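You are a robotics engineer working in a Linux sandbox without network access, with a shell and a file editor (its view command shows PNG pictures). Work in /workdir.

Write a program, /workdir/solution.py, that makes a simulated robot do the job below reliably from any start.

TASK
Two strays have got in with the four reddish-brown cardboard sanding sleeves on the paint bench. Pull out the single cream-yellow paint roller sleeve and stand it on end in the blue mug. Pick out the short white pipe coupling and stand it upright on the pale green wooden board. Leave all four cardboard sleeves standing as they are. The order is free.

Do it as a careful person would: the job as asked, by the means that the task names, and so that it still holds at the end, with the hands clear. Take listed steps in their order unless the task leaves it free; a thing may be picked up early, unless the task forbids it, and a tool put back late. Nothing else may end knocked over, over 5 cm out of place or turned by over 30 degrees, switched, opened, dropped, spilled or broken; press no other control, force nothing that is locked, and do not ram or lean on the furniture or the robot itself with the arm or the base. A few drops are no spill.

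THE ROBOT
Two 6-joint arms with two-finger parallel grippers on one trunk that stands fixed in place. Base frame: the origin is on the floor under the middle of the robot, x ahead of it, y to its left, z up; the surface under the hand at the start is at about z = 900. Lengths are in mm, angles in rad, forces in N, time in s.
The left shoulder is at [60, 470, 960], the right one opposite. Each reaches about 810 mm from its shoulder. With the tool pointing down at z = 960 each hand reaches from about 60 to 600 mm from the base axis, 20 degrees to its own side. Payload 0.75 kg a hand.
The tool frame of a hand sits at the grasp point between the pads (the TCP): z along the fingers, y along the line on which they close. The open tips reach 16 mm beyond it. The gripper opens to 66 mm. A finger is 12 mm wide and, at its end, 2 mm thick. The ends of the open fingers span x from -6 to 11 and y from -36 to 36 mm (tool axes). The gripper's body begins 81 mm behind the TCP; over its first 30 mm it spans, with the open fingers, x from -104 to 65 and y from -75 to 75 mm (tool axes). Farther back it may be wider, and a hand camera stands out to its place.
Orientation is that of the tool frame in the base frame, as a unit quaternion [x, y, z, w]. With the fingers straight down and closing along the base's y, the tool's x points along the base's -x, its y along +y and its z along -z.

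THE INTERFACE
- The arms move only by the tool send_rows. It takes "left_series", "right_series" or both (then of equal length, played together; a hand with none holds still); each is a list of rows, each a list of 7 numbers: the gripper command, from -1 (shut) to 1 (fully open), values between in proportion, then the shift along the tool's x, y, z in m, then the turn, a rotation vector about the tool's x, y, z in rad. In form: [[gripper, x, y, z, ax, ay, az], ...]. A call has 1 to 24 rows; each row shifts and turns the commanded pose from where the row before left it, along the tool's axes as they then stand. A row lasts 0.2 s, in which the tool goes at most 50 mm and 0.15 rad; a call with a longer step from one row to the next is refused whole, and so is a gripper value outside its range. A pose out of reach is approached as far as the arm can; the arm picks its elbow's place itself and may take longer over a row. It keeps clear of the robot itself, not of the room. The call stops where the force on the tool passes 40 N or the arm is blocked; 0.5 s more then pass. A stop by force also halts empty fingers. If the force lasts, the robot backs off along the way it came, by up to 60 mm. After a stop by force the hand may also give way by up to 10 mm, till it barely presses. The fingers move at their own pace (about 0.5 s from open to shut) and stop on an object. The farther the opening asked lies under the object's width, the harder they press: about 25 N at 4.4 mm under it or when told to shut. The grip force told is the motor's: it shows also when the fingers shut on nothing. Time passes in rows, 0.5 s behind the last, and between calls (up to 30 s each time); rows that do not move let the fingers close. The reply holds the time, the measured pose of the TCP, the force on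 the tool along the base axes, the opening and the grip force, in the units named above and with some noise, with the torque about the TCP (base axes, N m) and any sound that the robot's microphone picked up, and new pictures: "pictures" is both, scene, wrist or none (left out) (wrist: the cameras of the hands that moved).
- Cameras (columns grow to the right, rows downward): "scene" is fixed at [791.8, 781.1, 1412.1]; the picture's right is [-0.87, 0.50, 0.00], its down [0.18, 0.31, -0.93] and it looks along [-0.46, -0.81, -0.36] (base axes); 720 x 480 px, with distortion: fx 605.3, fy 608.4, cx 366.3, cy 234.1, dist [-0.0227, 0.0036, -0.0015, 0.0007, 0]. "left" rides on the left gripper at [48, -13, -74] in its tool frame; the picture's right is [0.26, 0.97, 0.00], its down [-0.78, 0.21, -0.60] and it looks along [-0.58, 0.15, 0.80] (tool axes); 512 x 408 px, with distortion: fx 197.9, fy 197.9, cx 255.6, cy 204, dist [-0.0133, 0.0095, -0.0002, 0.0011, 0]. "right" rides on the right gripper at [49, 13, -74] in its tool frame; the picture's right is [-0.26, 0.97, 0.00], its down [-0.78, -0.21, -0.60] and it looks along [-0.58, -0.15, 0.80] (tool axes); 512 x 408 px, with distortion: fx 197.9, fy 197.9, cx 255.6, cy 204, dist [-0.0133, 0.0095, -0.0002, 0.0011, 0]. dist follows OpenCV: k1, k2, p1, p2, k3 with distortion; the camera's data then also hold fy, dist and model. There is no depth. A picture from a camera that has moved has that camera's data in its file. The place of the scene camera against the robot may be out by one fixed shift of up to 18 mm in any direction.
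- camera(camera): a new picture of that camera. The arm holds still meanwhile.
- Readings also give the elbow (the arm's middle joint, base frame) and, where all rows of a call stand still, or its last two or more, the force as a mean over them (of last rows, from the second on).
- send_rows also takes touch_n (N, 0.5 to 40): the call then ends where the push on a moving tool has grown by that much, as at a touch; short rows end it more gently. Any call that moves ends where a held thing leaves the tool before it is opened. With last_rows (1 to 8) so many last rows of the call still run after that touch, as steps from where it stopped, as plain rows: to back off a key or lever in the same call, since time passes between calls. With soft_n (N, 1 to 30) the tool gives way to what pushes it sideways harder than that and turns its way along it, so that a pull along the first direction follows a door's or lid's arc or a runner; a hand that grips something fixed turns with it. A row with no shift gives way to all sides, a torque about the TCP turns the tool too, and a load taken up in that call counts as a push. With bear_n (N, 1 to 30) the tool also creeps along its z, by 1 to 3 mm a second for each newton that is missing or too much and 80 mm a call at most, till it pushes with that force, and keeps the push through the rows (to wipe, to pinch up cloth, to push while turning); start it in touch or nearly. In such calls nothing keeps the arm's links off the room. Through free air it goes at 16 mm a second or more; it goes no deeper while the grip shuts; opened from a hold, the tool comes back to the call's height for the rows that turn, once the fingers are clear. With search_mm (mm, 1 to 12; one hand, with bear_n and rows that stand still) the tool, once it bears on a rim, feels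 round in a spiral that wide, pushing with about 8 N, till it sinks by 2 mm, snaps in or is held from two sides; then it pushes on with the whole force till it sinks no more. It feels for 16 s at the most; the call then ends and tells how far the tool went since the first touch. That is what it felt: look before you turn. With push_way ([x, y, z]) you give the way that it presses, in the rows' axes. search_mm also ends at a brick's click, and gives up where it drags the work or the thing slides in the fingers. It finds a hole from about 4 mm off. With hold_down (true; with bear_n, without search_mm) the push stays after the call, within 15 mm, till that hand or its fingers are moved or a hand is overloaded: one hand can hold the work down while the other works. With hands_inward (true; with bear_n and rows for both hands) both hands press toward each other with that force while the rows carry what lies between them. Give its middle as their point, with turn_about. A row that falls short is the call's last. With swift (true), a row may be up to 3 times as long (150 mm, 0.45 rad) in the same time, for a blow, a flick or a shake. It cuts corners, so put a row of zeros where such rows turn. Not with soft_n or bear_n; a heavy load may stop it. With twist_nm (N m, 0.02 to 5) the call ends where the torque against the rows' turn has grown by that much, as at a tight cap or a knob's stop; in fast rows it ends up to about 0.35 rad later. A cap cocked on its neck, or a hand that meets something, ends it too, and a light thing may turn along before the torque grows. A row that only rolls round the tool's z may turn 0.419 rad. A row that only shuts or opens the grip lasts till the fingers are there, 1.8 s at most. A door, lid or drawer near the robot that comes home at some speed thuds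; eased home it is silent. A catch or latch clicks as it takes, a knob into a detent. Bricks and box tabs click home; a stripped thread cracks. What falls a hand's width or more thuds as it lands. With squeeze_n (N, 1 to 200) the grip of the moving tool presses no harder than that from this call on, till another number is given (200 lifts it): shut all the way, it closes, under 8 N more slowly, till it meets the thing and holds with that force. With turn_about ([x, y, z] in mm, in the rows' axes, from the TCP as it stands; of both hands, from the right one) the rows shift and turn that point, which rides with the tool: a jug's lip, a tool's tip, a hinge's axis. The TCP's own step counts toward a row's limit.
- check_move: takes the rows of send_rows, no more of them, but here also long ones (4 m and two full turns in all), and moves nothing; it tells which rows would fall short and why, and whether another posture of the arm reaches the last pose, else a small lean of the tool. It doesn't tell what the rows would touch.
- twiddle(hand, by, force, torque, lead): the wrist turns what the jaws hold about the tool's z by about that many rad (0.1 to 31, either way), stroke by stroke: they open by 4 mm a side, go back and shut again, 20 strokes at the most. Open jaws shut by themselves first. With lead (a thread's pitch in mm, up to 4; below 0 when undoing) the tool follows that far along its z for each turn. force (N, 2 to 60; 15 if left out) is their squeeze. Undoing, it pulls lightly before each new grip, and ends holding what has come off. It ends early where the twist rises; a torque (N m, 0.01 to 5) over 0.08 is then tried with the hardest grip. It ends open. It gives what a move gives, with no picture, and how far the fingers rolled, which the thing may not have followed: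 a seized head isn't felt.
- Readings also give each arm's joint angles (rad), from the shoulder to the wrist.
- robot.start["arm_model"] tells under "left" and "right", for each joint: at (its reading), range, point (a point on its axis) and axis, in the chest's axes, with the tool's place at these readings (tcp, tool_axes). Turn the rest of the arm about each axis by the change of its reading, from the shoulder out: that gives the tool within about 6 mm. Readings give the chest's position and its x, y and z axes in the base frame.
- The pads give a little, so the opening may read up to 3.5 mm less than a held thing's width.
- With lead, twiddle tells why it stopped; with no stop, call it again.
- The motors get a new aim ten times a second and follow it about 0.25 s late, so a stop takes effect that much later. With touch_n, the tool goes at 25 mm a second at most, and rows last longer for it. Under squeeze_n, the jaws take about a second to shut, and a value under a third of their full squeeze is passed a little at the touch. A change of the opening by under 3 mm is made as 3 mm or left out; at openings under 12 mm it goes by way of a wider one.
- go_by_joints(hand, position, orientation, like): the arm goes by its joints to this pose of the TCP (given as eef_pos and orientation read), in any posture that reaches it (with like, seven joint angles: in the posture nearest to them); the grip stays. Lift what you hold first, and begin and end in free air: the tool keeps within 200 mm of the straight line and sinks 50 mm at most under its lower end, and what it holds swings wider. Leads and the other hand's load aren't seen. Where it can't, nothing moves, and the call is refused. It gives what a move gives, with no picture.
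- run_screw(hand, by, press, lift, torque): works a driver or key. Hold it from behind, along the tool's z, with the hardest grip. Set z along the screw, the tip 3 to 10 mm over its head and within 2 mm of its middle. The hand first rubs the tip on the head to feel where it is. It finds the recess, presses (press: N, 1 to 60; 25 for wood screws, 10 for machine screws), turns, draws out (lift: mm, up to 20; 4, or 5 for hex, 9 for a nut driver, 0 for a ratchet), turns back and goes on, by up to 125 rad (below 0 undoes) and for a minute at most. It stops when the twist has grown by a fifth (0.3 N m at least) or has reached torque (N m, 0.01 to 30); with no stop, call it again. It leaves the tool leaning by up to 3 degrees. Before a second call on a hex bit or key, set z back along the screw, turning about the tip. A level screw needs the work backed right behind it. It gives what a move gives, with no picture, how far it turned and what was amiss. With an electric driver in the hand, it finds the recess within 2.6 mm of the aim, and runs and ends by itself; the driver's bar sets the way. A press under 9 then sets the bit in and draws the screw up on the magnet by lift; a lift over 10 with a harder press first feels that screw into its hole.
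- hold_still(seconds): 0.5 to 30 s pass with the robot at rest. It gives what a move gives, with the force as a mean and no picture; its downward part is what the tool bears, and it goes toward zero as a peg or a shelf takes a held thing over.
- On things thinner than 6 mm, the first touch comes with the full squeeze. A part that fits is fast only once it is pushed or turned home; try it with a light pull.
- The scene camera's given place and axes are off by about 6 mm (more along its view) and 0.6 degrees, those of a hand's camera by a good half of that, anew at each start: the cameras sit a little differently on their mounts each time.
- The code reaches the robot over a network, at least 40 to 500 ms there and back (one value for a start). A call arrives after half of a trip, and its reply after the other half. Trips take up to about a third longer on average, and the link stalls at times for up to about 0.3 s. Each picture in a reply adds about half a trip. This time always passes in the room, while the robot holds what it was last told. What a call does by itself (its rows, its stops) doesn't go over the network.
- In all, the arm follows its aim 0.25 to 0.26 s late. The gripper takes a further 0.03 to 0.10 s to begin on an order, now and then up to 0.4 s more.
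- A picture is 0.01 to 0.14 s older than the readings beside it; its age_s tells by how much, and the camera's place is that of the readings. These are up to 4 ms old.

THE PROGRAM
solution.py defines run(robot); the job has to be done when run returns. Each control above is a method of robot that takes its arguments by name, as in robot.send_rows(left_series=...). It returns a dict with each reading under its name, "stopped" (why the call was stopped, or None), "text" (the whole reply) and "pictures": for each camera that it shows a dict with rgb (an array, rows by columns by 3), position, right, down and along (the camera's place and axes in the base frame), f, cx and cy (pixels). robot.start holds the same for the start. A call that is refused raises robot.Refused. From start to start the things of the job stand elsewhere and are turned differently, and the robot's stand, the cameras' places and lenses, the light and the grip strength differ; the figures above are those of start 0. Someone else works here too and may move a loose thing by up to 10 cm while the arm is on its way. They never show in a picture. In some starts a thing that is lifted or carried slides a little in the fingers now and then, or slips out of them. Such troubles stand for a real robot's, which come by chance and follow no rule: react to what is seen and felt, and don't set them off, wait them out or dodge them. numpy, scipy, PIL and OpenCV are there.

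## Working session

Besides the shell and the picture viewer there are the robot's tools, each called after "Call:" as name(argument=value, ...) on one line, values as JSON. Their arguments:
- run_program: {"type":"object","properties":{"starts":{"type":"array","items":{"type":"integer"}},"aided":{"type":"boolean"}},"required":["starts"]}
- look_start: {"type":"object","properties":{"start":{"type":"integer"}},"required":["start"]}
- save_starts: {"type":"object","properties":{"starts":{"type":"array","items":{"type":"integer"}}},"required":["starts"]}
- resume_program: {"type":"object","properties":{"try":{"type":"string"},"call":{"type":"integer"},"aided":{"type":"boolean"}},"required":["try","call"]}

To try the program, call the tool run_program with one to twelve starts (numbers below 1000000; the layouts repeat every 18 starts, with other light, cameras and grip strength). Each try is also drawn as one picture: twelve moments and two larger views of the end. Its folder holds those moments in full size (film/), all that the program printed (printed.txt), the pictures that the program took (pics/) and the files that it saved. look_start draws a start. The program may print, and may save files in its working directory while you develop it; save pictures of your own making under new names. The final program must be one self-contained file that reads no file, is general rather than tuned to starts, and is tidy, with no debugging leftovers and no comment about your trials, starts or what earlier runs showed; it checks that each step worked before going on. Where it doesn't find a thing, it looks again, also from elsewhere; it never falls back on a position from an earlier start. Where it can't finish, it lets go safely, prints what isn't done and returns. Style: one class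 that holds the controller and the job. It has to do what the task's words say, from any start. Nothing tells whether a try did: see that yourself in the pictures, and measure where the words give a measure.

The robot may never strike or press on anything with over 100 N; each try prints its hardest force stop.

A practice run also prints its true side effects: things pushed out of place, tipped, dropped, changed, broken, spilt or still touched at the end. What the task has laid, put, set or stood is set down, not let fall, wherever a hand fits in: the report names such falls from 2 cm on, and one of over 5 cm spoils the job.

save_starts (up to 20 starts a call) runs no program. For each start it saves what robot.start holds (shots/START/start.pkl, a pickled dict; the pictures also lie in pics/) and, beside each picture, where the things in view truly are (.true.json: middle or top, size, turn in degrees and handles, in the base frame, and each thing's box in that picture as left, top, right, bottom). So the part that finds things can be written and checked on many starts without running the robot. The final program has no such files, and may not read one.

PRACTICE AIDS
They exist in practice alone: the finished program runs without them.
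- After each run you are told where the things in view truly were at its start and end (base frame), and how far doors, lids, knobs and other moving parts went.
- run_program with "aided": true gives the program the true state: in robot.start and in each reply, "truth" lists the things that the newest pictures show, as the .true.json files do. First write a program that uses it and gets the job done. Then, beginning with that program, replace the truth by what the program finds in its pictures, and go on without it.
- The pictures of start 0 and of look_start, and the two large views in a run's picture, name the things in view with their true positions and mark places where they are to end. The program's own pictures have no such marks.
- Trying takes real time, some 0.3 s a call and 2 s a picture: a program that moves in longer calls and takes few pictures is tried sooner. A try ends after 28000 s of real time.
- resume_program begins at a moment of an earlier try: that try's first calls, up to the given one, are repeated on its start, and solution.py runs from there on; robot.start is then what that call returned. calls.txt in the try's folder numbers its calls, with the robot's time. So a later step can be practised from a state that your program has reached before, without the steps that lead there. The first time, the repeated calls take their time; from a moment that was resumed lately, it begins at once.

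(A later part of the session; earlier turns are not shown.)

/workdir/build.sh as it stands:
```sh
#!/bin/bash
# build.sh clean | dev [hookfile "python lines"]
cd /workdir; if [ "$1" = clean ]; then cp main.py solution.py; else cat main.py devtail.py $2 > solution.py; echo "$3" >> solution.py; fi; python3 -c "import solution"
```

```bash
cd /workdir && sed -n 420,800p main.py
```

```text
    def frame(self, thing):
        if thing.kind == 'fingers':
            return self.tool(thing.hand)
        return self.attached(thing.hand, thing.block, thing.p, thing.R)

    def pose(self, thing):
        return self.frame(thing)[:2]

    def grip(self, thing):
        """A held thing's pose in the tool frame."""
        error = self.x[thing.block]
        return thing.p + error[:3], rot(error[3:]) @ thing.R

    def put(self, thing, p, R, hand=None, within=200.):
        """Begin a thing's estimate afresh at a pose: in a hand, or at rest within about so many mm."""
        thing.hand, thing.known = hand, True
        self.x[thing.block] = self.P[thing.block] = self.P[:, thing.block] = 0
        if hand:
            origin, axes, _ = self.tool(hand)
            thing.p, thing.R = (p - origin) @ axes, axes.T @ R
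            self.loosen(thing, 1.5)
            return
        thing.p, thing.R = p, R
        if abs(R[2, 2]) < .9:
            rest = [4., .08, .08, .3]
        elif thing.kind == 'roller' and p[2] > BENCH + 52:
            rest = [2., .04, .04, .003]
        else:
            rest = [.4, .003, .003, .3 if thing.kind == 'board' else .003]
        self.P[thing.block, thing.block] = variances([within, within] + rest)

    def loosen(self, thing, scale):
        """Allow for a held thing's sliding and swinging about the pads."""
        L = levered(np.eye(6), self.grip(thing)[0] - PINCH)
        self.P[thing.block, thing.block] += scale ** 2 * L @ variances(IN_FINGERS) @ L.T

    def relative(self, view, thing):
        """A thing's pose, and the Jacobian and covariance of that pose as the camera sees it."""
        p, R, J = self.frame(thing)
        J = J - levered(view.J, p - view.eye)
        unmodelled = variances([.25 + .001 * norm(p - view.eye)] * 3 + [.003] * 3)
        return p, R, J, J @ self.P @ J.T + unmodelled

    def absorb(self, view, thing, fit):
        """Update the filter with a fitted outline, unless that contradicts it."""
        p, R, J, spread = self.relative(view, thing)
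        miss = np.r_[fit.p - p, rotvec(fit.R @ R.T)] + np.linalg.solve(fit.H + 1e-3 * np.eye(6), fit.rest)
        weight = np.linalg.solve(np.eye(6) + fit.H @ spread, fit.H)
        fit.surprise = miss @ weight @ miss
        if fit.surprise > 40:
            return False
        gain = self.P @ J.T @ weight
        self.x = self.x + gain @ miss
        self.P = self.P - gain @ J @ self.P
        self.P = (self.P + self.P.T) / 2
        thing.seen, thing.doubted = self.looks, False
        return True

    # ------------------------------------------------------------------ seeing

    def make_view(self, camera, picture):
        rgb = picture['rgb'].astype(np.float32)
        eye = np.array(picture['position'])
        axes = rot(rotvec(np.array([picture[k] for k in ('right', 'down', 'along')]).T))
        if camera in SIDES:
            arm = self.arms[camera]
            eye, axes = (eye - arm.p) @ arm.R, arm.R.T @ axes
        view = SimpleNamespace(camera=camera, mount=(eye, axes), size=np.array(rgb.shape[1::-1]),
                               focal=np.array([picture['f'], picture.get('fy', picture['f'])]),
                               mid=np.array([picture['cx'], picture['cy']]),
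                               dist=picture.get('dist', [0] * 5))
        self.place_view(view)
        bench = np.mgrid[350:850:10, -450:400:10, BENCH:BENCH + 1].reshape(3, -1).T
        pixels = project(view, bench)
        bare = self.visible(view, bench, pixels) & (self.floor(bench[:, :2]) == BENCH)
        view.like = colour_maps(rgb, pixels[bare])
        view.tone = cv2.cvtColor(cv2.GaussianBlur(rgb, (0, 0), .6), cv2.COLOR_RGB2YCrCb)
        view.tone[..., 1:] *= 2.5
        return view

    def place_view(self, view, ignoring=()):
        """Bring the camera's pose up to date, and with it all that may stand in its way."""
        view.eye, view.axes, view.J = self.attached(view.camera, self.mounts[view.camera], *view.mount)
        view.blockers = [(*self.pose(thing), TUBES[thing.kind][0] + 1.5, TUBES[thing.kind][2] + 3)
                         for thing in self.things
                         if thing.known and thing.kind in TUBES and thing not in ignoring]
        for hand, arm in self.arms.items():
            if hand != view.camera and arm.p[2] < BENCH + 220:
                view.blockers += hand_cylinders(*self.tool(hand)[:2], arm.width)
        view.fingers = np.zeros(view.size[::-1], np.uint8)
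        if view.camera in SIDES:
            p, R, _ = self.tool(view.camera)
            for finger in finger_points(self.arms[view.camera].width):
                hull = cv2.convexHull(project(view, p + finger @ R.T).round().astype(np.int32))
                cv2.fillConvexPoly(view.fingers, hull, 1)
            view.fingers = cv2.dilate(view.fingers, np.ones((7, 7), np.uint8))

    def visible(self, view, points, pixels, hand=None):
        """Which points, riding on a hand or on none, show in the picture."""
        rays = points - view.eye
        clear = framed(view, pixels) & (rays @ view.axes[:, 2] > 20)
        if view.camera in SIDES and hand != view.camera:
            p, R, _ = self.tool(view.camera)
            between = abs((points - p) @ R[:, 1]) < self.arms[view.camera].width / 2
            clear &= (between | (sample(view.fingers, pixels) == 0)) & (norm(rays) < HAND_SIGHT)
        for blocker in view.blockers:
            clear &= ~cylinder_hides(view.eye, points, *blocker)
        return clear

    def outline(self, view, thing, p, R):
        """Points, pixels, normals and sorts of a thing's edges at the poses p, R."""
        if thing.kind == 'fingers':
            points, way, out, sort = finger_outline(p, R, self.arms[thing.hand].width)
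        elif thing.kind == 'board':
            points, way, out, sort = board_outline(p, R, view.eye)
        else:
            points, way, out, sort = tube_outline(thing.kind, p, R, view.eye)
        return points, *edge_pixels(view, points, way, out), sort

    def likeness(self, view, thing, p, R, keep):
        """How well the colours bear out a thing at each of the poses; only the best few are judged fully."""
        points, pixels, normal, sort = self.outline(view, thing, p, R)
        depth = 8 if thing.kind == 'board' else 2.5
        step = np.maximum(2.2, depth * pixels_per_mm(view, points))[..., None] * normal
        inside, outside = (sample(view.like[thing.kind], pixels + k * step) for k in (-1, 1))
        gain = np.select([sort == SILHOUETTE, sort == LIP], [inside - outside - .3 * (1 - inside), outside - inside])
        best = np.argsort(-(np.maximum(gain, 0) * framed(view, pixels)).sum(1))[:keep]
        score = np.full(len(p), -1.)
        score[best] = (gain[best] * self.visible(view, points[best], pixels[best], thing.hand)).sum(1) / 50
        return score

    def match(self, view, thing, p, R, spread):
        """Fit a thing's outline to the picture, from a pose that is known to within a covariance."""
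        root, best = np.linalg.cholesky(spread), np.zeros(6)
        for draws in (1.5 * self.draws, .4 * self.draws[::4]):
            tries = best + draws
            moves = tries @ root.T
            score = self.likeness(view, thing, p + moves[:, :3], rot(moves[:, 3:]) @ R, 120)
            best = tries[np.argmax(score - .003 * dot(tries, tries))]
        move, prior = root @ best, np.linalg.inv(spread)
        zoom = pixels_per_mm(view, p)
        for width in (2., 2., 1.5, 1., 1., 1.):
            fit = SimpleNamespace(p=p + move[:3], R=rot(move[3:]) @ R, quality=0, share=0)
            points, pixels, normal, sort = (x[0] for x in self.outline(view, thing, fit.p[None], fit.R[None]))
            edges = np.count_nonzero(sort)
            shown = self.visible(view, points, pixels, thing.hand) & (sort != NO_EDGE)
            if shown.sum() < 12:
                return fit
            points, pixels, normal, sort = points[shown], pixels[shown], normal[shown], sort[shown]
            offset, found = nearest_edges(view, thing.kind, pixels, normal, sort, round(width * (2 + .5 * zoom + (thing.kind == 'board'))))
            local = (points - view.eye) @ view.axes
            pull = normal * view.focal / local[:, 2:]
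            pull = np.c_[pull, -dot(pull, local[:, :2]) / local[:, 2]] @ view.axes.T
            J = np.c_[pull, np.cross(points - fit.p, pull)]
            noise = (.7 + .15 * zoom) * (1.6 if thing.kind in ('board', 'sleeve') else 1)
            weight = found / (noise ** 2 + (offset * 1.3 / width) ** 2)
            fit.H, fit.rest = J.T @ (J * weight[:, None]), J.T @ (weight * offset)
            move = move + np.linalg.solve(fit.H + prior, fit.rest - prior @ move)
        hit = found & (abs(offset) < 1.1 + .4 * zoom)
        blends = (sort == SILHOUETTE) & (sample(view.like[thing.kind], pixels + 3 * normal) > .5)
        judged = hit | ~blends | (thing.kind == 'board')
        fit.quality, fit.share = hit.sum() / max(judged.sum(), 1), hit.sum() / edges
        return fit

    def track(self, view, thing):
        """Look for a thing where it is believed to be."""
        self.place_view(view, [thing])
        p, R, _, spread = self.relative(view, thing)
        points, pixels = self.outline(view, thing, p[None], R[None])[:2]
        if self.visible(view, points, pixels, thing.hand).sum() < 12:
            return False
        fit = self.match(view, thing, p, R, spread)
        return fit.quality > .65 and fit.share > .2 and self.absorb(view, thing, fit)

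    def floor(self, places):
        """The height of what would carry a thing at these places (x, y)."""
        level = np.full(len(places), BENCH)
        mug, board = self.named['mug'], self.named['board']
        if board.known:
            p, R = self.pose(board)
            level[np.all(abs((places - p[:2]) @ R[:2, :2]) < BOARD_HALF[:2], 1)] += 2 * BOARD_HALF[2]
        if mug.known:
            level[norm(places - self.pose(mug)[0][:2]) < 14] += MUG_FLOOR
        return level

    def guesses(self, thing):
        """Poses to which a thing may have slid in the fingers, or in which it may have come to rest."""
        if thing.hand:
            origin, axes, _ = self.tool(thing.hand)
            p, R = self.grip(thing)
            x, z, swing = np.mgrid[-18:19:3, -18:25:3, -.8:.81:.08].reshape(3, -1)
            turn = about(1, swing)
            return origin + (PINCH + turn @ (p - PINCH) + np.c_[x, 0 * x, z]) @ axes.T, axes @ turn @ R
        step = 12 if thing.kind == 'board' else 5
        places = np.mgrid[230:960:step, -620:620:step].reshape(2, -1).T
        if thing.known and thing.kind != 'sleeve':
            places = places[norm(places - self.pose(thing)[0][:2]) < (260 if thing.may_lie else 135)]
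        level = self.floor(places) if thing.kind in GOES_TO else np.full(len(places), BENCH)
        headings = about(2, np.arange(18) * np.pi / 18)
        if thing.kind == 'board':
            stances = [(BOARD_HALF[2], R) for R in headings]
        else:
            radius, _, height = TUBES[thing.kind]
            stances = [(height / 2, np.eye(3))]
            stances += [(radius, R @ about(1, np.pi / 2)) for R in headings if thing.may_lie]
        p = np.vstack([np.c_[places, level + rise] for rise, _ in stances])
        R = np.repeat([R for _, R in stances], len(places), 0)
        if thing.may_lie:       # a tube topples with its upper end away from where it was
            before, axes = self.pose(thing)
            backward = dot(R[:, :, 2], axes[:, 2] + (p - before) / 100) < 0
            R = np.where((backward & (R[:, 2, 2] < .5))[:, None, None], R @ FLIP, R)
        return p, R

    def find(self, view, kind):
        """Search the picture for a thing of this kind that wasn't seen where it was believed to be."""
        missing = [t for t in self.things if t.kind == kind and t.seen < self.looks]
        if not missing:
            return False
        thing = missing[0]
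        self.place_view(view, missing)
        p, R = self.guesses(thing)
        front = p + unit((view.eye - p) * [1, 1, 0]) * TUBES.get(kind, [0])[0]
        pixels = project(view, front)
        likely = sample(cv2.blur(view.like[kind], (9, 9)), pixels) > (.8 if kind == 'board' else .25)
        likely = (likely & framed(view, pixels)) | bool(thing.hand)
        for other in self.things:
            if other.kind == kind and other.seen == self.looks:
                likely &= norm(p - self.pose(other)[0]) > 50
        p, R = p[likely], R[likely]
        score = np.hstack([[]] + [self.likeness(view, thing, p[k:k + 3000], R[k:k + 3000], 400)
                                  for k in range(0, len(p), 3000)])
        for _ in range(3):
            if not np.any(score > .15):
                break
            best = score.argmax()
            ray, spread = p[best] - view.eye, variances(NEAR_A_GUESS)
            rise = levered(view.J, ray)[2]
            spread[:3, :3] += np.outer(ray, ray) * (rise @ self.P @ rise) / (ray[2] ** 2 + 100 ** 2)
            fit = self.match(view, thing, p[best], R[best], spread)
            if fit.quality > .72 and fit.share > .4:
                thing = min(missing, key=lambda t: norm(self.pose(t)[0] - p[best]) if t.known else 50)
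                before = self.x.copy(), self.P.copy(), dict(vars(thing))
                self.put(thing, p[best], R[best], thing.hand)
                if self.absorb(view, thing, fit):
                    return True
                self.x, self.P = before[:2]
                vars(thing).update(before[2])
            score[(norm(p - p[best]) < 15) & (abs(R[:, :, 2] @ R[best, :, 2]) > .97)] = -1
        return False

    def digest(self, pictures):
        """Fit all things to the pictures; search for those that none of them shows in their place."""
        views = [self.make_view(camera, pictures[camera]) for camera in (*SIDES, 'scene') if camera in pictures]
        for view in views:
            if view.camera in SIDES and not self.arms[view.camera].load:
                self.track(view, Thing('fingers', hand=view.camera))
            for thing in self.things:
                if thing.known:
                    self.track(view, thing)
        for view in views:
            while any([self.find(view, kind) for kind in self.named]):
                pass

    def look(self, hand, *wanted, scene=False):
        """Look with a hand's camera, then with the others till the wanted things show; tell if they do."""
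        self.looks += 1
        if self.arms[hand].load:
            self.loosen(self.arms[hand].load, .5)
        self.digest(self.send(hand, [], 'both' if scene else 'wrist')['pictures'])
        for camera in ['scene'] * (not scene) + [other for other in SIDES if other != hand]:
            if any(thing.seen < self.looks for thing in wanted):
                self.digest(self.robot.camera(camera=camera)['pictures'])
        return all(thing.seen == self.looks for thing in wanted)

    def first_look(self):
        pictures = self.robot.start['pictures']
        for camera in ['scene'] + sorted(SIDES, key=lambda hand: abs(self.arms[hand].p[1])):
            self.looks += 1
            self.digest({camera: pictures[camera]})

    # ------------------------------------------------------------------ moving

    def joints(self, hand, p, R):
        """The joint readings at which the tool truly has the pose p, R."""
        error = reading_error(hand, inverse(hand, p, R)) @ self.x[self.arms[hand].errors]
        return inverse(hand, p - error[..., :3], rot(-error[..., 3:]) @ R)

    def within_reach(self, hand, p, R):
        """The point p, drawn in toward the shoulder as far as the tool needs to get there."""
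        for _ in range(100):
            if self.joints(hand, p, R)[2] > LOWEST[2]:
                break
            p = p - 3 * unit((p - HAND * R[:, 2] - SHOULDER[hand]) * [1, 1, 0])
        return p

    def send(self, hand, aims, pictures='none'):
        """Command a series of postures and a rest; raise if the arm is stopped or loses its load."""
        arm = self.arms[hand]
        path = subdivided(hand, [arm.aim, *aims], 40)
        p, R = forward(hand, np.vstack([path, path[-1]]))[:2]
        back = R[:-1].swapaxes(1, 2)
        rows = np.c_[np.full(len(back), 2 * arm.opening / OPEN - 1),
                     turned(back, np.diff(p, axis=0)) / 1000, rotvec(back @ R[1:])].round(7)
        for first in range(0, len(rows), 24):
            reply = self.robot.send_rows(**{hand + '_series': rows[first:first + 24].tolist()}, pictures=pictures)
            self.read(reply)
            arm.aim = arm.q if reply['stopped'] else path[min(first + 24, len(path) - 1)]
            load = arm.load
            if load and arm.width < 2 * TUBES[load.kind][0] - 14:
                self.lose(hand, arm.p - p[0])
                raise RuntimeError(f'the {load.kind} is not in the fingers')
            if reply['stopped']:
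                raise RuntimeError(f'the {hand} arm was stopped: {reply["stopped"]}')
        return reply

    def follow(self, hand, stations, pace):
        """Go through the postures, leading each joint by as much as its friction holds it back."""
        arm = self.arms[hand]
        lead, farthest, aims = arm.aim - arm.q, arm.q, []
        for q in subdivided(hand, [arm.q, *stations], pace)[1:]:
            turns_back = (farthest - q) * arm.side > .002
            arm.side = np.where(turns_back, -arm.side, arm.side)
            lead = lead + turns_back * arm.side * PLAY
            farthest = np.where((q - farthest) * arm.side > 0, q, farthest)
            aims.append(q + lead)
        arm.parked = False
        self.send(hand, aims)

    def glide(self, hand, p, R, within=1.5):
        """Go straight to a pose, and correct the tool's place till it is within so many mm of it."""
        for _ in range(5):
            here, axes, _ = self.tool(hand)
            shares = np.linspace(0, 1, int(norm(p - here) / 25) + 2)[1:, None]
            self.follow(hand, self.joints(hand, here + shares * (p - here),
                                          rot(shares * rotvec(R @ axes.T)) @ axes), 14)
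            here, axes, _ = self.tool(hand)
            if norm((p - here) * [1, 1, .7]) < within and norm(rotvec(R @ axes.T)) < within / 100:
                break

    def lift(self, hand, up, back=0., within=8):
        """Move the tool upward and back along its fingers."""
        p, R, _ = self.tool(hand)
        self.glide(hand, self.within_reach(hand, p + up * UP - back * R[:, 2], R), R, within)

    def gaps(self, points, things):
        """The distance of each point from the nearest of these things."""
        gap = np.full(points.shape[:-1], np.inf)
        for thing in things:
            p, R = self.pose(thing)
            if thing.kind == 'board':
                gap = np.minimum(gap, norm(np.maximum(abs((points - p) @ R) - BOARD_HALF, 0)))
            else:
                gap = np.minimum(gap, cylinder_gap(points, p, R, *TUBES[thing.kind][::2]))
            if thing.kind == 'mug':     # its handle may point any way
                gap = np.minimum(gap, np.maximum(cylinder_gap(points, p - 4 * UP, R, *MUG_HANDLE), 7))
        return gap

    def clearance(self, points, ignoring):
        """For each set of points, its least distance from the bench and from what rests on it."""
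        resting = [thing for thing in self.things if thing.known and not thing.hand and thing not in ignoring]
        return np.minimum(points[..., 2] - BENCH, self.gaps(points, resting)).min(-1)

    def travel(self, hand, p, R):
        """Go to a pose: up, across at the lowest level that is clear of everything, and down."""
        arm = self.arms[hand]
        shape = hand_points(arm.width)
        if arm.load:
            centre, axes = self.grip(arm.load)
            tube = centre + tube_points(arm.load.kind) @ axes.T
            shape = np.vstack([shape, tube, tube - SLIDE * UP @ R])
        ends = [self.tool(hand)[:2], (p, R)]
        for level in max(ends[0][0][2], p[2]) + np.arange(0, 240, 12):
            tops = [self.within_reach(hand, np.r_[end[:2], level], axes) for end, axes in ends]
            across = [self.joints(hand, top, axes) for top, (_, axes) in zip(tops, ends)]
            path = subdivided(hand, across, 15)
            places, turns = forward(hand, path)[:2]
            error = reading_error(hand, path) @ self.x[arm.errors]
            points = (places + error[:, :3])[:, None] + shape @ (rot(error[:, 3:]) @ turns).swapaxes(1, 2)
            high = arm.load or points[..., 2].min() > BENCH + 115 or norm(tops[1] - tops[0]) < 60
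            if high and self.clearance(points, []).min() > 12:
                break
```

```bash
cd /workdir && sed -n 800,1140p main.py
```

```text
                break
        start, axes = ends[0]
        if level > start[2] + 10:
            rise = [self.within_reach(hand, np.r_[start[:2], z], axes)
                    for z in np.linspace(start[2], level, int((level - start[2]) / 25) + 2)[1:]]
            self.follow(hand, self.joints(hand, np.array(rise), axes), 14)
            if norm(self.tool(hand)[0] - tops[0]) > 10:
                self.glide(hand, tops[0], axes, within=8)
        self.follow(hand, across[1:], 20 if arm.load else 30)
        self.glide(hand, p, R, within=4)

    def park(self, hand):
        """Take a hand out of the way, with its camera turned to the work."""
        side = SIDES[hand]
        if not self.arms[hand].parked:
            self.travel(hand, np.array([270., 410. * side, 1170.]), leaning(-.7 * side, .1))
            self.arms[hand].parked = True

    def take_turn(self, hand):
        self.park(next(other for other in SIDES if other != hand))

    def set_fingers(self, hand, opening):
        self.arms[hand].opening = min(opening, OPEN)
        self.send(hand, [self.arms[hand].aim])

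    def lose(self, hand, way):
        """Note that the load has fallen, a little way back along the move, and may have toppled."""
        arm = self.arms[hand]
        load, arm.load, arm.opening = arm.load, None, OPEN
        p = self.pose(load)[0] - unit(way) * min(norm(way), 35)
        self.put(load, np.r_[p[:2], BENCH + TUBES[load.kind][2] / 2], np.eye(3))
        load.doubted = load.may_lie = True

    # ------------------------------------------------------------------ planning

    def best_hold(self, hand, grip, poses, ways, ignoring):
        """The best tool pose that holds a tube at one of the poses, each given as centre, axes and cost.

        The tube may spin about its axis. The tool has to be in reach and clear also when shifted by each
        of the ways, given as mm upward and mm back along the fingers.
        """
        spins = about(2, np.arange(SPINS) * 2 * np.pi / SPINS) @ grip[1].T
        index = np.repeat(np.arange(len(poses)), SPINS)
        centres, axes, cost = (np.array(part)[index] for part in zip(*poses))
        R = axes @ np.tile(spins, (len(poses), 1, 1))
        p = centres - R @ grip[0]
        shifted = [p + up * UP - back * R[..., 2] for up, back in ways]
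        cost = cost + np.max([strain(self.joints(hand, place, R)) for place in shifted], 0)
        cost += 10 * R[:, 2, 1] ** 2 + np.where(R[:, 2, 2] > .1, np.inf, 0)
        fine = np.flatnonzero(np.isfinite(cost))
        shape = hand_points(OPEN) @ R[fine].swapaxes(1, 2)
        gap = np.min([self.clearance(place[fine, None] + shape, ignoring) for place in shifted], 0)
        cost[fine] += np.where(gap < 3, np.inf, (np.maximum(22 - gap, 0) / 8) ** 2)
        best = cost.argmin()
        return SimpleNamespace(cost=cost[best], p=p[best], R=R[best], index=index[best])

    def seats(self, load, base):
        """Points on which a load may be stood: on its base or, without one, free ones on the bench."""
        if base is None:
            others = [thing for thing in self.things if thing.known and thing is not load]
            front = min([self.pose(thing)[0][0] for thing in others] + [500])
            places = np.mgrid[front:front + 250:25, -250:251:25, BENCH:BENCH + 1].reshape(3, -1).T
            places = places[np.argsort(norm(places - [front + 25, 0, BENCH]))]
            room = self.gaps(places, others)
            return places[room >= min(room.max(), 70)][:6]
        p, R = self.pose(base)
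        if base.kind == 'mug':
            return np.array([[*p[:2], BENCH + MUG_FLOOR]])
        offsets = np.array([[0, 0, 0], [40, 20, 0], [40, -20, 0], [-40, 20, 0], [-40, -20, 0]])
        return p + BOARD_HALF[2] * UP + offsets @ R.T

    def hover(self, base):
        """How far over its seat a load waits before it is lowered."""
        return SLIDE + 13 + (TUBES['mug'][2] - MUG_FLOOR) * (base is self.named['mug'])

    def best_stand(self, hand, load, grip, base):
        """The best tool pose for standing a load, held in this grip, on its base."""
        poses = [(seat + TUBES[load.kind][2] / 2 * UP, np.eye(3), 2 * (k > 0))
                 for k, seat in enumerate(self.seats(load, base))]
        ignoring = [load, base] if base is self.named['mug'] else [load]
        return self.best_hold(hand, grip, poses, [(0, 0), (self.hover(base), 0)], ignoring)

    def plan(self, load, keep):
        """Choose the hand and grip for taking a load to its base, or else to a free place on the way."""
        p, R = self.pose(load)
        upright = R[2, 2] > .9
        poses = [(p, R, 0)] + [(p, R @ FLIP, UPENDING[load.kind])] * (not upright)
        leans = np.radians(np.r_[0:48:6, 48:79:3] if upright else np.r_[-48:91:6])
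        depths = GRIP_DEPTHS[load.kind]
        bases = [self.named[GOES_TO[load.kind]], None]
        for base in bases if upright else reversed(bases):
            best = SimpleNamespace(cost=np.inf)
            for depth, hand, lean in product(depths, SIDES, leans):
                extra = ((lean - .45) / .5) ** 2 + ((depths[0] - depth) / 5) ** 2 - (hand == keep)
                if extra >= best.cost:
                    continue
                axes = leaning(0, lean).T
                grip = PINCH - (TUBES[load.kind][2] / 2 - depth) * axes[:, 2], axes
                take = self.best_hold(hand, grip, poses, [(0, 0), (0, 40), (0, 90), (15, 0)], [load])
                take.cost += extra
                if take.cost < best.cost:
                    take.cost += self.best_stand(hand, load, grip, base).cost
                if take.cost < best.cost:
                    best, take.hand, take.base, take.offset = take, hand, base, take.p - p
            if np.isfinite(best.cost):
                return best
        return None

    # ------------------------------------------------------------------ the job

    def search(self, thing):
        """Look for a thing from one place after another, first around where it was last seen."""
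        spots = [self.pose(thing)[0]] * 2 if thing.known else []
        thing.may_lie |= thing.known and thing.kind in GOES_TO
        spots += [np.array([x, y, BENCH]) for x, y in ((480, -150), (480, 200), (400, -380), (400, 400), (680, 0))]
        for count, spot in enumerate(spots):
            hand = 'left' if (spot[1] > 0) != (count == 1) else 'right'
            way = unit((spot - SHOULDER[hand] * [1, .4, 1]) * [1, 1, 0])
            R = leaning(np.arctan2(way[1], way[0]), .15)
            self.take_turn(hand)
            self.travel(hand, self.within_reach(hand, np.r_[(spot - 130 * way)[:2], BENCH + 230], R), R)
            if count == 2:
                thing.known = False
            if self.look(hand, thing, scene=True):
                return
        raise RuntimeError(f'the {thing.kind} is nowhere to be seen')

    def pick(self, load):
        """Take hold of a load, looking at it again and again on the way; return the hand and the base."""
        hand = None
        for _ in range(5):
            plan = self.plan(load, hand)
            if not plan:
                self.search(load)
                plan = self.plan(load, hand)
            if not plan:
                raise RuntimeError(f'the {load.kind} is out of reach or hemmed in')
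            hand, planned = plan.hand, self.pose(load)[0]
            self.take_turn(hand)
            self.travel(hand, self.within_reach(hand, plan.p - 115 * plan.R[:, 2], plan.R), plan.R)
            if not self.look(hand, load, scene=True):
                self.search(load)
            elif norm(self.pose(load)[0] - planned) < 12 and self.close_in(load, plan):
                break
        else:
            raise RuntimeError(f'the fingers could not be brought round the {load.kind}')
        p, R = self.pose(load)
        self.arms[hand].load, self.arms[hand].taken_at = load, self.tool(hand)[:2]
        self.put(load, p, R @ FLIP if plan.index else R, hand)
        self.set_fingers(hand, 0)
        return hand, plan.base

    def close_in(self, load, plan):
        """Bring the open fingers round a load in steps; back off if it is no longer seen in its place."""
        hand, R = plan.hand, plan.R
        for back, within in ((62, 3), (32, 1.5), (0, 1.5)):
            before = self.pose(load)[0]
            self.glide(hand, before + plan.offset - back * R[:, 2], R, within)
            if not self.look(hand, load) or norm(self.pose(load)[0] - before) > 7:
                self.lift(hand, 0, back=70 - back)
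                return False
        p = self.pose(load)[0] + plan.offset
        if norm(p - self.tool(hand)[0]) > 2:
            self.glide(hand, p, R)
        return True

    def tool_for(self, hand, foot):
        """The tool pose near the present one that holds the load upright with its lower end at foot."""
        load = self.arms[hand].load
        centre, axes = self.grip(load)
        R = self.tool(hand)[1]
        axis = R @ axes[:, 2]
        R = rot(unit(np.cross(axis, UP)) * np.arccos(min(axis[2], 1))) @ R
        return foot + TUBES[load.kind][2] / 2 * UP - R @ centre, R

    def stand(self, hand, base):
        """Carry the load over its base, or over a free place, and lower it there."""
        load = self.arms[hand].load
        wanted = [load, base] if base else [load]
        for _ in range(5):
            stand = self.best_stand(hand, load, self.grip(load), base)
            if not np.isfinite(stand.cost):
                raise RuntimeError(f'the {load.kind} cannot be stood there in this grip')
            self.travel(hand, stand.p + self.hover(base) * UP, stand.R)
            if self.lower(hand, base, stand.index, wanted):
                return
            if base and base.seen < self.looks:
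                before = self.pose(base)[0]
                self.look_past_load(hand, base)
                wanted = [load] if norm(self.pose(base)[0] - before) < 8 else [load, base]
        raise RuntimeError(f'the {load.kind} could not be brought over its place')

    def look_past_load(self, hand, base):
        p, R, _ = self.tool(hand)
        for side in (1, -1):
            aside = p + 15 * UP + 80 * side * R[:, 1] - 60 * np.cross(R[:, 1], UP)
            self.travel(hand, self.within_reach(hand, aside, R), R)
            if self.look(hand, base, scene=True):
                return
        raise RuntimeError(f'the {base.kind} is not to be seen')

    def lower(self, hand, base, index, wanted):
        """Lower the load to its seat in steps, looking before each; give up if the seat has moved or is too far."""
        load, into_mug = self.arms[hand].load, base is self.named['mug']
        seat = self.seats(load, base)[index]
        for step, height in enumerate((self.hover(base), 68 if into_mug else 8, -1.5)):
            seen = self.look(hand, *(wanted if step < 2 else [load]), scene=step == 0)
            now = self.seats(load, base)[index] if base else seat
            if norm(now - seat) > 8 or not (seen or step == 2):
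                return False
            seat = now
            p, R = self.tool_for(hand, seat + height * UP)
            if into_mug:    # there is no room for the fingertips beside the roller
                p[2] = max(p[2], BENCH + TUBES['mug'][2] + 1.5 - (finger_points(OPEN) @ R[2]).min())
            if self.joints(hand, p, R)[2] < LOWEST[2] - .03:
                return False
            self.glide(hand, p, R, within=1.5 if into_mug or height > 0 else 5)
        return True

    def put_back(self, hand):
        """Set the load down where it was taken."""
        arm = self.arms[hand]
        (p, R), (centre, axes) = arm.taken_at, self.grip(arm.load)
        points = p + (centre + tube_points(arm.load.kind) @ axes.T) @ R.T
        p = p + (self.floor(points[:, :2]) - points[:, 2]).max() * UP
        if norm((p - self.tool(hand)[0])[:2]) > 20:
            self.travel(hand, p + self.hover(None) * UP, R)
        self.glide(hand, p, R, within=5)

    def release(self, hand):
        """Let go of the load that has been set down, draw the hand away and look at what it has left."""
        arm = self.arms[hand]
        load, (p, R) = arm.load, self.pose(arm.load)
        floor = self.floor(p[None, :2])[0]
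        in_mug = floor == BENCH + MUG_FLOOR
        opening = arm.width + 4.5 if in_mug else OPEN
        self.set_fingers(hand, opening)
        for _ in range(3):
            if in_mug and arm.width < opening - .8:     # the fingers have met the mug, and would lift it
                self.set_fingers(hand, 0)
                self.lift(hand, 5, within=2)
                self.set_fingers(hand, opening)
        radius, _, height = TUBES[load.kind]
        arm.load, load.may_lie = None, R[2, 2] < .7
        rise, R = (radius, R) if load.may_lie else (height / 2, np.eye(3))
        self.put(load, np.r_[p[:2], floor + rise], R, within=3)
        self.withdraw(hand)
        self.look(hand, load, self.named[GOES_TO[load.kind]], scene=True)
        if load.seen < self.looks:
            self.search(load)

    def withdraw(self, hand):
        """Draw an empty hand up, open it and draw it back."""
        self.lift(hand, 40, back=5)
        self.arms[hand].opening = OPEN
        self.lift(hand, 5, back=75)

    def in_place(self, load):
        """Whether a load stands upright where the task wants it."""
        base = self.named[GOES_TO[load.kind]]
        if load.hand or load.doubted or not (load.known and base.known):
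            return False
        (p, R), (centre, axes) = self.pose(load), self.pose(base)
        if base.kind == 'mug':
            return abs(R[2, 2]) > .97 and norm((p - centre)[:2]) < 14 and p[2] < centre[2] + 18
        return abs(R[2, 2]) > .99 and np.all(abs((p - centre) @ axes)[:2] < BOARD_HALF[:2] - 26)

    def transfer(self, load):
        """Take a load to its base, or as far as one grip allows."""
        for thing in (load, self.named[GOES_TO[load.kind]]):
            if not thing.known or thing.doubted:
                self.search(thing)
        if self.in_place(load):
            return
        hand, base = self.pick(load)
        self.lift(hand, 25)
        self.look(hand, load)
        centre, axes = self.grip(load)
        if (PINCH - centre) @ axes[:, 2] > TUBES[load.kind][2] / 2 - 2:
            self.put_back(hand)     # it has slid down to the fingertips, and is better taken anew
        else:
            self.stand(hand, base)
        self.release(hand)

    def recover(self):
        """After a trouble: set down what is held, clear the hands and look at the bench."""
        for hand, arm in self.arms.items():
            if arm.load and not self.succeeds(self.stand, hand, None) and arm.load:
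                self.succeeds(self.put_back, hand)
            if arm.load:
                self.release(hand)
            elif not arm.parked:
                if self.tool(hand)[0][2] < BENCH + 170:
                    self.withdraw(hand)
                self.set_fingers(hand, OPEN)
                self.look(hand, *(thing for thing in self.things if thing.doubted), scene=True)

    def check(self, loads):
        """With the hands out of the way, see once more that the loads are in their places."""
        for hand in SIDES:
            self.park(hand)
        self.look('right', *loads, scene=True)
        for load in [load for load in loads if load.seen < self.looks]:
            self.search(load)
        for hand in SIDES:
            self.park(hand)

    def succeeds(self, step, *arguments):
        try:
            step(*arguments)
        except (RuntimeError, self.robot.Refused) as trouble:
            print(f'Trouble: {trouble}.')
            return False
        return True

    def attempt(self, step, *arguments):
        if not self.succeeds(step, *arguments) and not self.succeeds(self.recover):
            self.succeeds(self.recover)

    def run(self):
        self.first_look()
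        loads = [self.named[kind] for kind in GOES_TO]
        for _ in range(3):
            for load in loads:
                for _ in range(3):
                    if not self.in_place(load):
                        self.attempt(self.transfer, load)
                    if not (load.known and self.named[GOES_TO[load.kind]].known):
                        break
            self.attempt(self.check, [load for load in loads if self.in_place(load)])
            if all(self.in_place(load) for load in loads):
                return
        for load in loads:
            if not self.in_place(load):
                print(f'Not done: the {load.kind} does not stand upright at the {GOES_TO[load.kind]}.')


def run(robot):
    Job(robot).run()
```

```bash
cd /workdir && ./build.sh dev && ls runs | tail -5 && cat devtail.py && cat hook_topple.py
```

```text
010_start30
011_start11
011_start16
011_start17
011_start6


# ======================= dev only
import pickle, sys, traceback, time as _time
_NAMES={'small roller sleeve':'roller','mug':'mug','drain coupling':'coupling','sanding sleeve':'sleeve','old painted drawer front':'board'}
class _Rec:
    def __init__(s,r): s.r=r;s.start=r.start;s.Refused=r.Refused;s.log=[('start',{},r.start)];s.T={};s.t=0;s.note(r.start)
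    def note(s,o):
        s.t=o.get('time_s',s.t)
        for t in o.get('truth',[]):
            if t['name'] in _NAMES and t['name']!='sanding sleeve' and 'centre' in t: s.T[_NAMES[t['name']]]=t
    def __getattr__(s,n):
        def f(**k):
            o=getattr(s.r,n)(**k);s.log.append((n,k,o));s.note(o);return o
        return f
def instrument(job,rec,out):
    np.set_printoptions(suppress=True,linewidth=200,precision=1);fits=[]
    def w(*a): print('#%d %.0fs'%(len(rec.log)-1,rec.t),*a,file=out,flush=True)
    def wrap(n,pre=None,post=None):
        f=getattr(job,n)
        def g(*a,**k):
            if pre: pre(*a,**k)
            r=f(*a,**k)
            if post: post(r,*a,**k)
            return r
        setattr(job,n,g)
    wrap('match',post=lambda f,v,t,*a:fits.append((v.camera,t.kind,f,sys._getframe(2).f_code.co_name)))
    def dig(r,pics):
        o=[]
        for k in('mug','roller','board','coupling'):
            t=job.named[k]
            if not t.known: o.append(k[:2]+' --');continue
            p,R=job.pose(t);e=''
            if k in rec.T:
                c=np.array(rec.T[k]['centre'],float)
                if k=='mug': a=np.radians(rec.T[k].get('yaw',0));c[:2]-=19*np.array([np.cos(a),np.sin(a)])
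                e=' e%.0f,%.0f,%.0f'%tuple(c-p)
            o.append('%s%s%.0f,%.0f,%.0f%s%s'%(k[:2],' ' if t.seen==job.looks else '?',*p,' t%.1f'%np.degrees(np.arccos(min(1,abs(R[2,2])))) if abs(R[2,2])<.9999 else '',e))
            if t.hand:
                c,A=job.grip(t);d=(c-PINCH)@A;o.append('grip depth %.1f off %.1f y %.1f lean %.1f roll %.1f'%(TUBES[k][2]/2+d[2],np.cross([0,1,0],A[:,2])@(c-PINCH),(c-A[:,2]*d[2])[1],np.degrees(np.arctan2(-A[0,2],-A[2,2])),np.degrees(A[1,2])))
        w('LOOK',' | '.join(o),'| sl',sum(t.kind=='sleeve' and t.known for t in job.things))
        w('     ',' '.join('%s:%s%s%.0f/%.0f/%s'%(c[0],k[:2],'*' if n=='find' else '',99*f.quality,99*f.share,'%.0f'%f.surprise if hasattr(f,'surprise') else '-') for c,k,f,n in fits if k!='sleeve' or n=='find' and f.quality>.7));fits.clear()
    wrap('digest',post=dig)
    n0=[0]
    def gl(r,h,p,R,within=1.5):
        a,B,_=job.tool(h);w('  glide',h[0],p,'err',a-p,'%.1fdeg'%np.degrees(norm(rotvec(R@B.T))),'n',len(rec.log)-n0[0],'F',rec.log[-1][2].get(h+'_contact_force'),'w',job.arms[h].width)
    wrap('glide',pre=lambda *a,**k:n0.__setitem__(0,len(rec.log)),post=gl)
    wrap('travel',pre=lambda h,p,R:w('travel',h,p))
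    wrap('plan',post=lambda r,*a:w('NOPLAN') if r is None else w('PLAN',a[0].kind,r.hand,'cost %.1f'%r.cost,'tilt %.0f az %.0f'%(np.degrees(np.arccos(-r.R[2,2])),np.degrees(np.arctan2(-r.R[0,1],r.R[1,1]))),r.base and r.base.kind,job.joints(r.hand,r.p,r.R)*57.3))
    wrap('set_fingers',post=lambda r,h,o:w('FINGERS',o,job.arms[h].width,rec.log[-1][2].get(h+'_finger_force')))
    for n in('search','pick','stand','release','lose','recover','put_back','look_past_load'):
        if hasattr(job,n): wrap(n,pre=lambda *a,n=n,**k:w(n.upper(),*[getattr(x,'kind',x) for x in a[:1+(n!='lose')]]))
def HOOK(job,rec): pass
def run(robot):
    rec=_Rec(robot);out=open('dev.txt','w');job=Job(rec);instrument(job,rec,out);HOOK(job,rec)
    try: job.run()
    except Exception: traceback.print_exc(file=out);print('EXC',traceback.format_exc()[-300:])
    out.close()
    for n,k,o in rec.log:
        for c in o.get('pictures',{}).values(): c['rgb']=cv2.imencode('.png',c['rgb'])[1]
    pickle.dump(rec.log,open('log.pkl','wb'))
def HOOK(job,rec):
    """dev test: drop each load tilted the first time it is carried"""
    import os
    rng=np.random.default_rng(int(abs(rec.start['right_eef_pos'][0])*10)+SEED);done=set();stand=job.stand
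    def bad(hand,base):
        arm=job.arms[hand];load=arm.load
        if load.kind in done or load.kind not in KINDS: return stand(hand,base)
        done.add(load.kind)
        p,R,_=job.tool(hand)
        job.glide(hand,p+20*UP,R,8);p=p+20*UP
        for _ in range(50):
            a=rng.uniform(0,6.283);ax=np.array([np.cos(a),np.sin(a),0]);R2=rot(ax*(.75 if load.kind=='roller' else 1.2))@R
            c,A=job.grip(load);p2=p+R@c-R2@c+np.array([-15,0,0])
            if np.isfinite(strain(job.joints(hand,p2,R2))) and job.clearance(p2+hand_points(OPEN)@R2.T,[])>10: break
        job.glide(hand,p2,R2,8)
        rec.send_rows(**{hand+'_series':[[1,0,0,0,0,0,0]]*4},pictures='none')
        job.send(hand,[arm.aim]*3)
        return stand(hand,base)
    job.stand=bad
```

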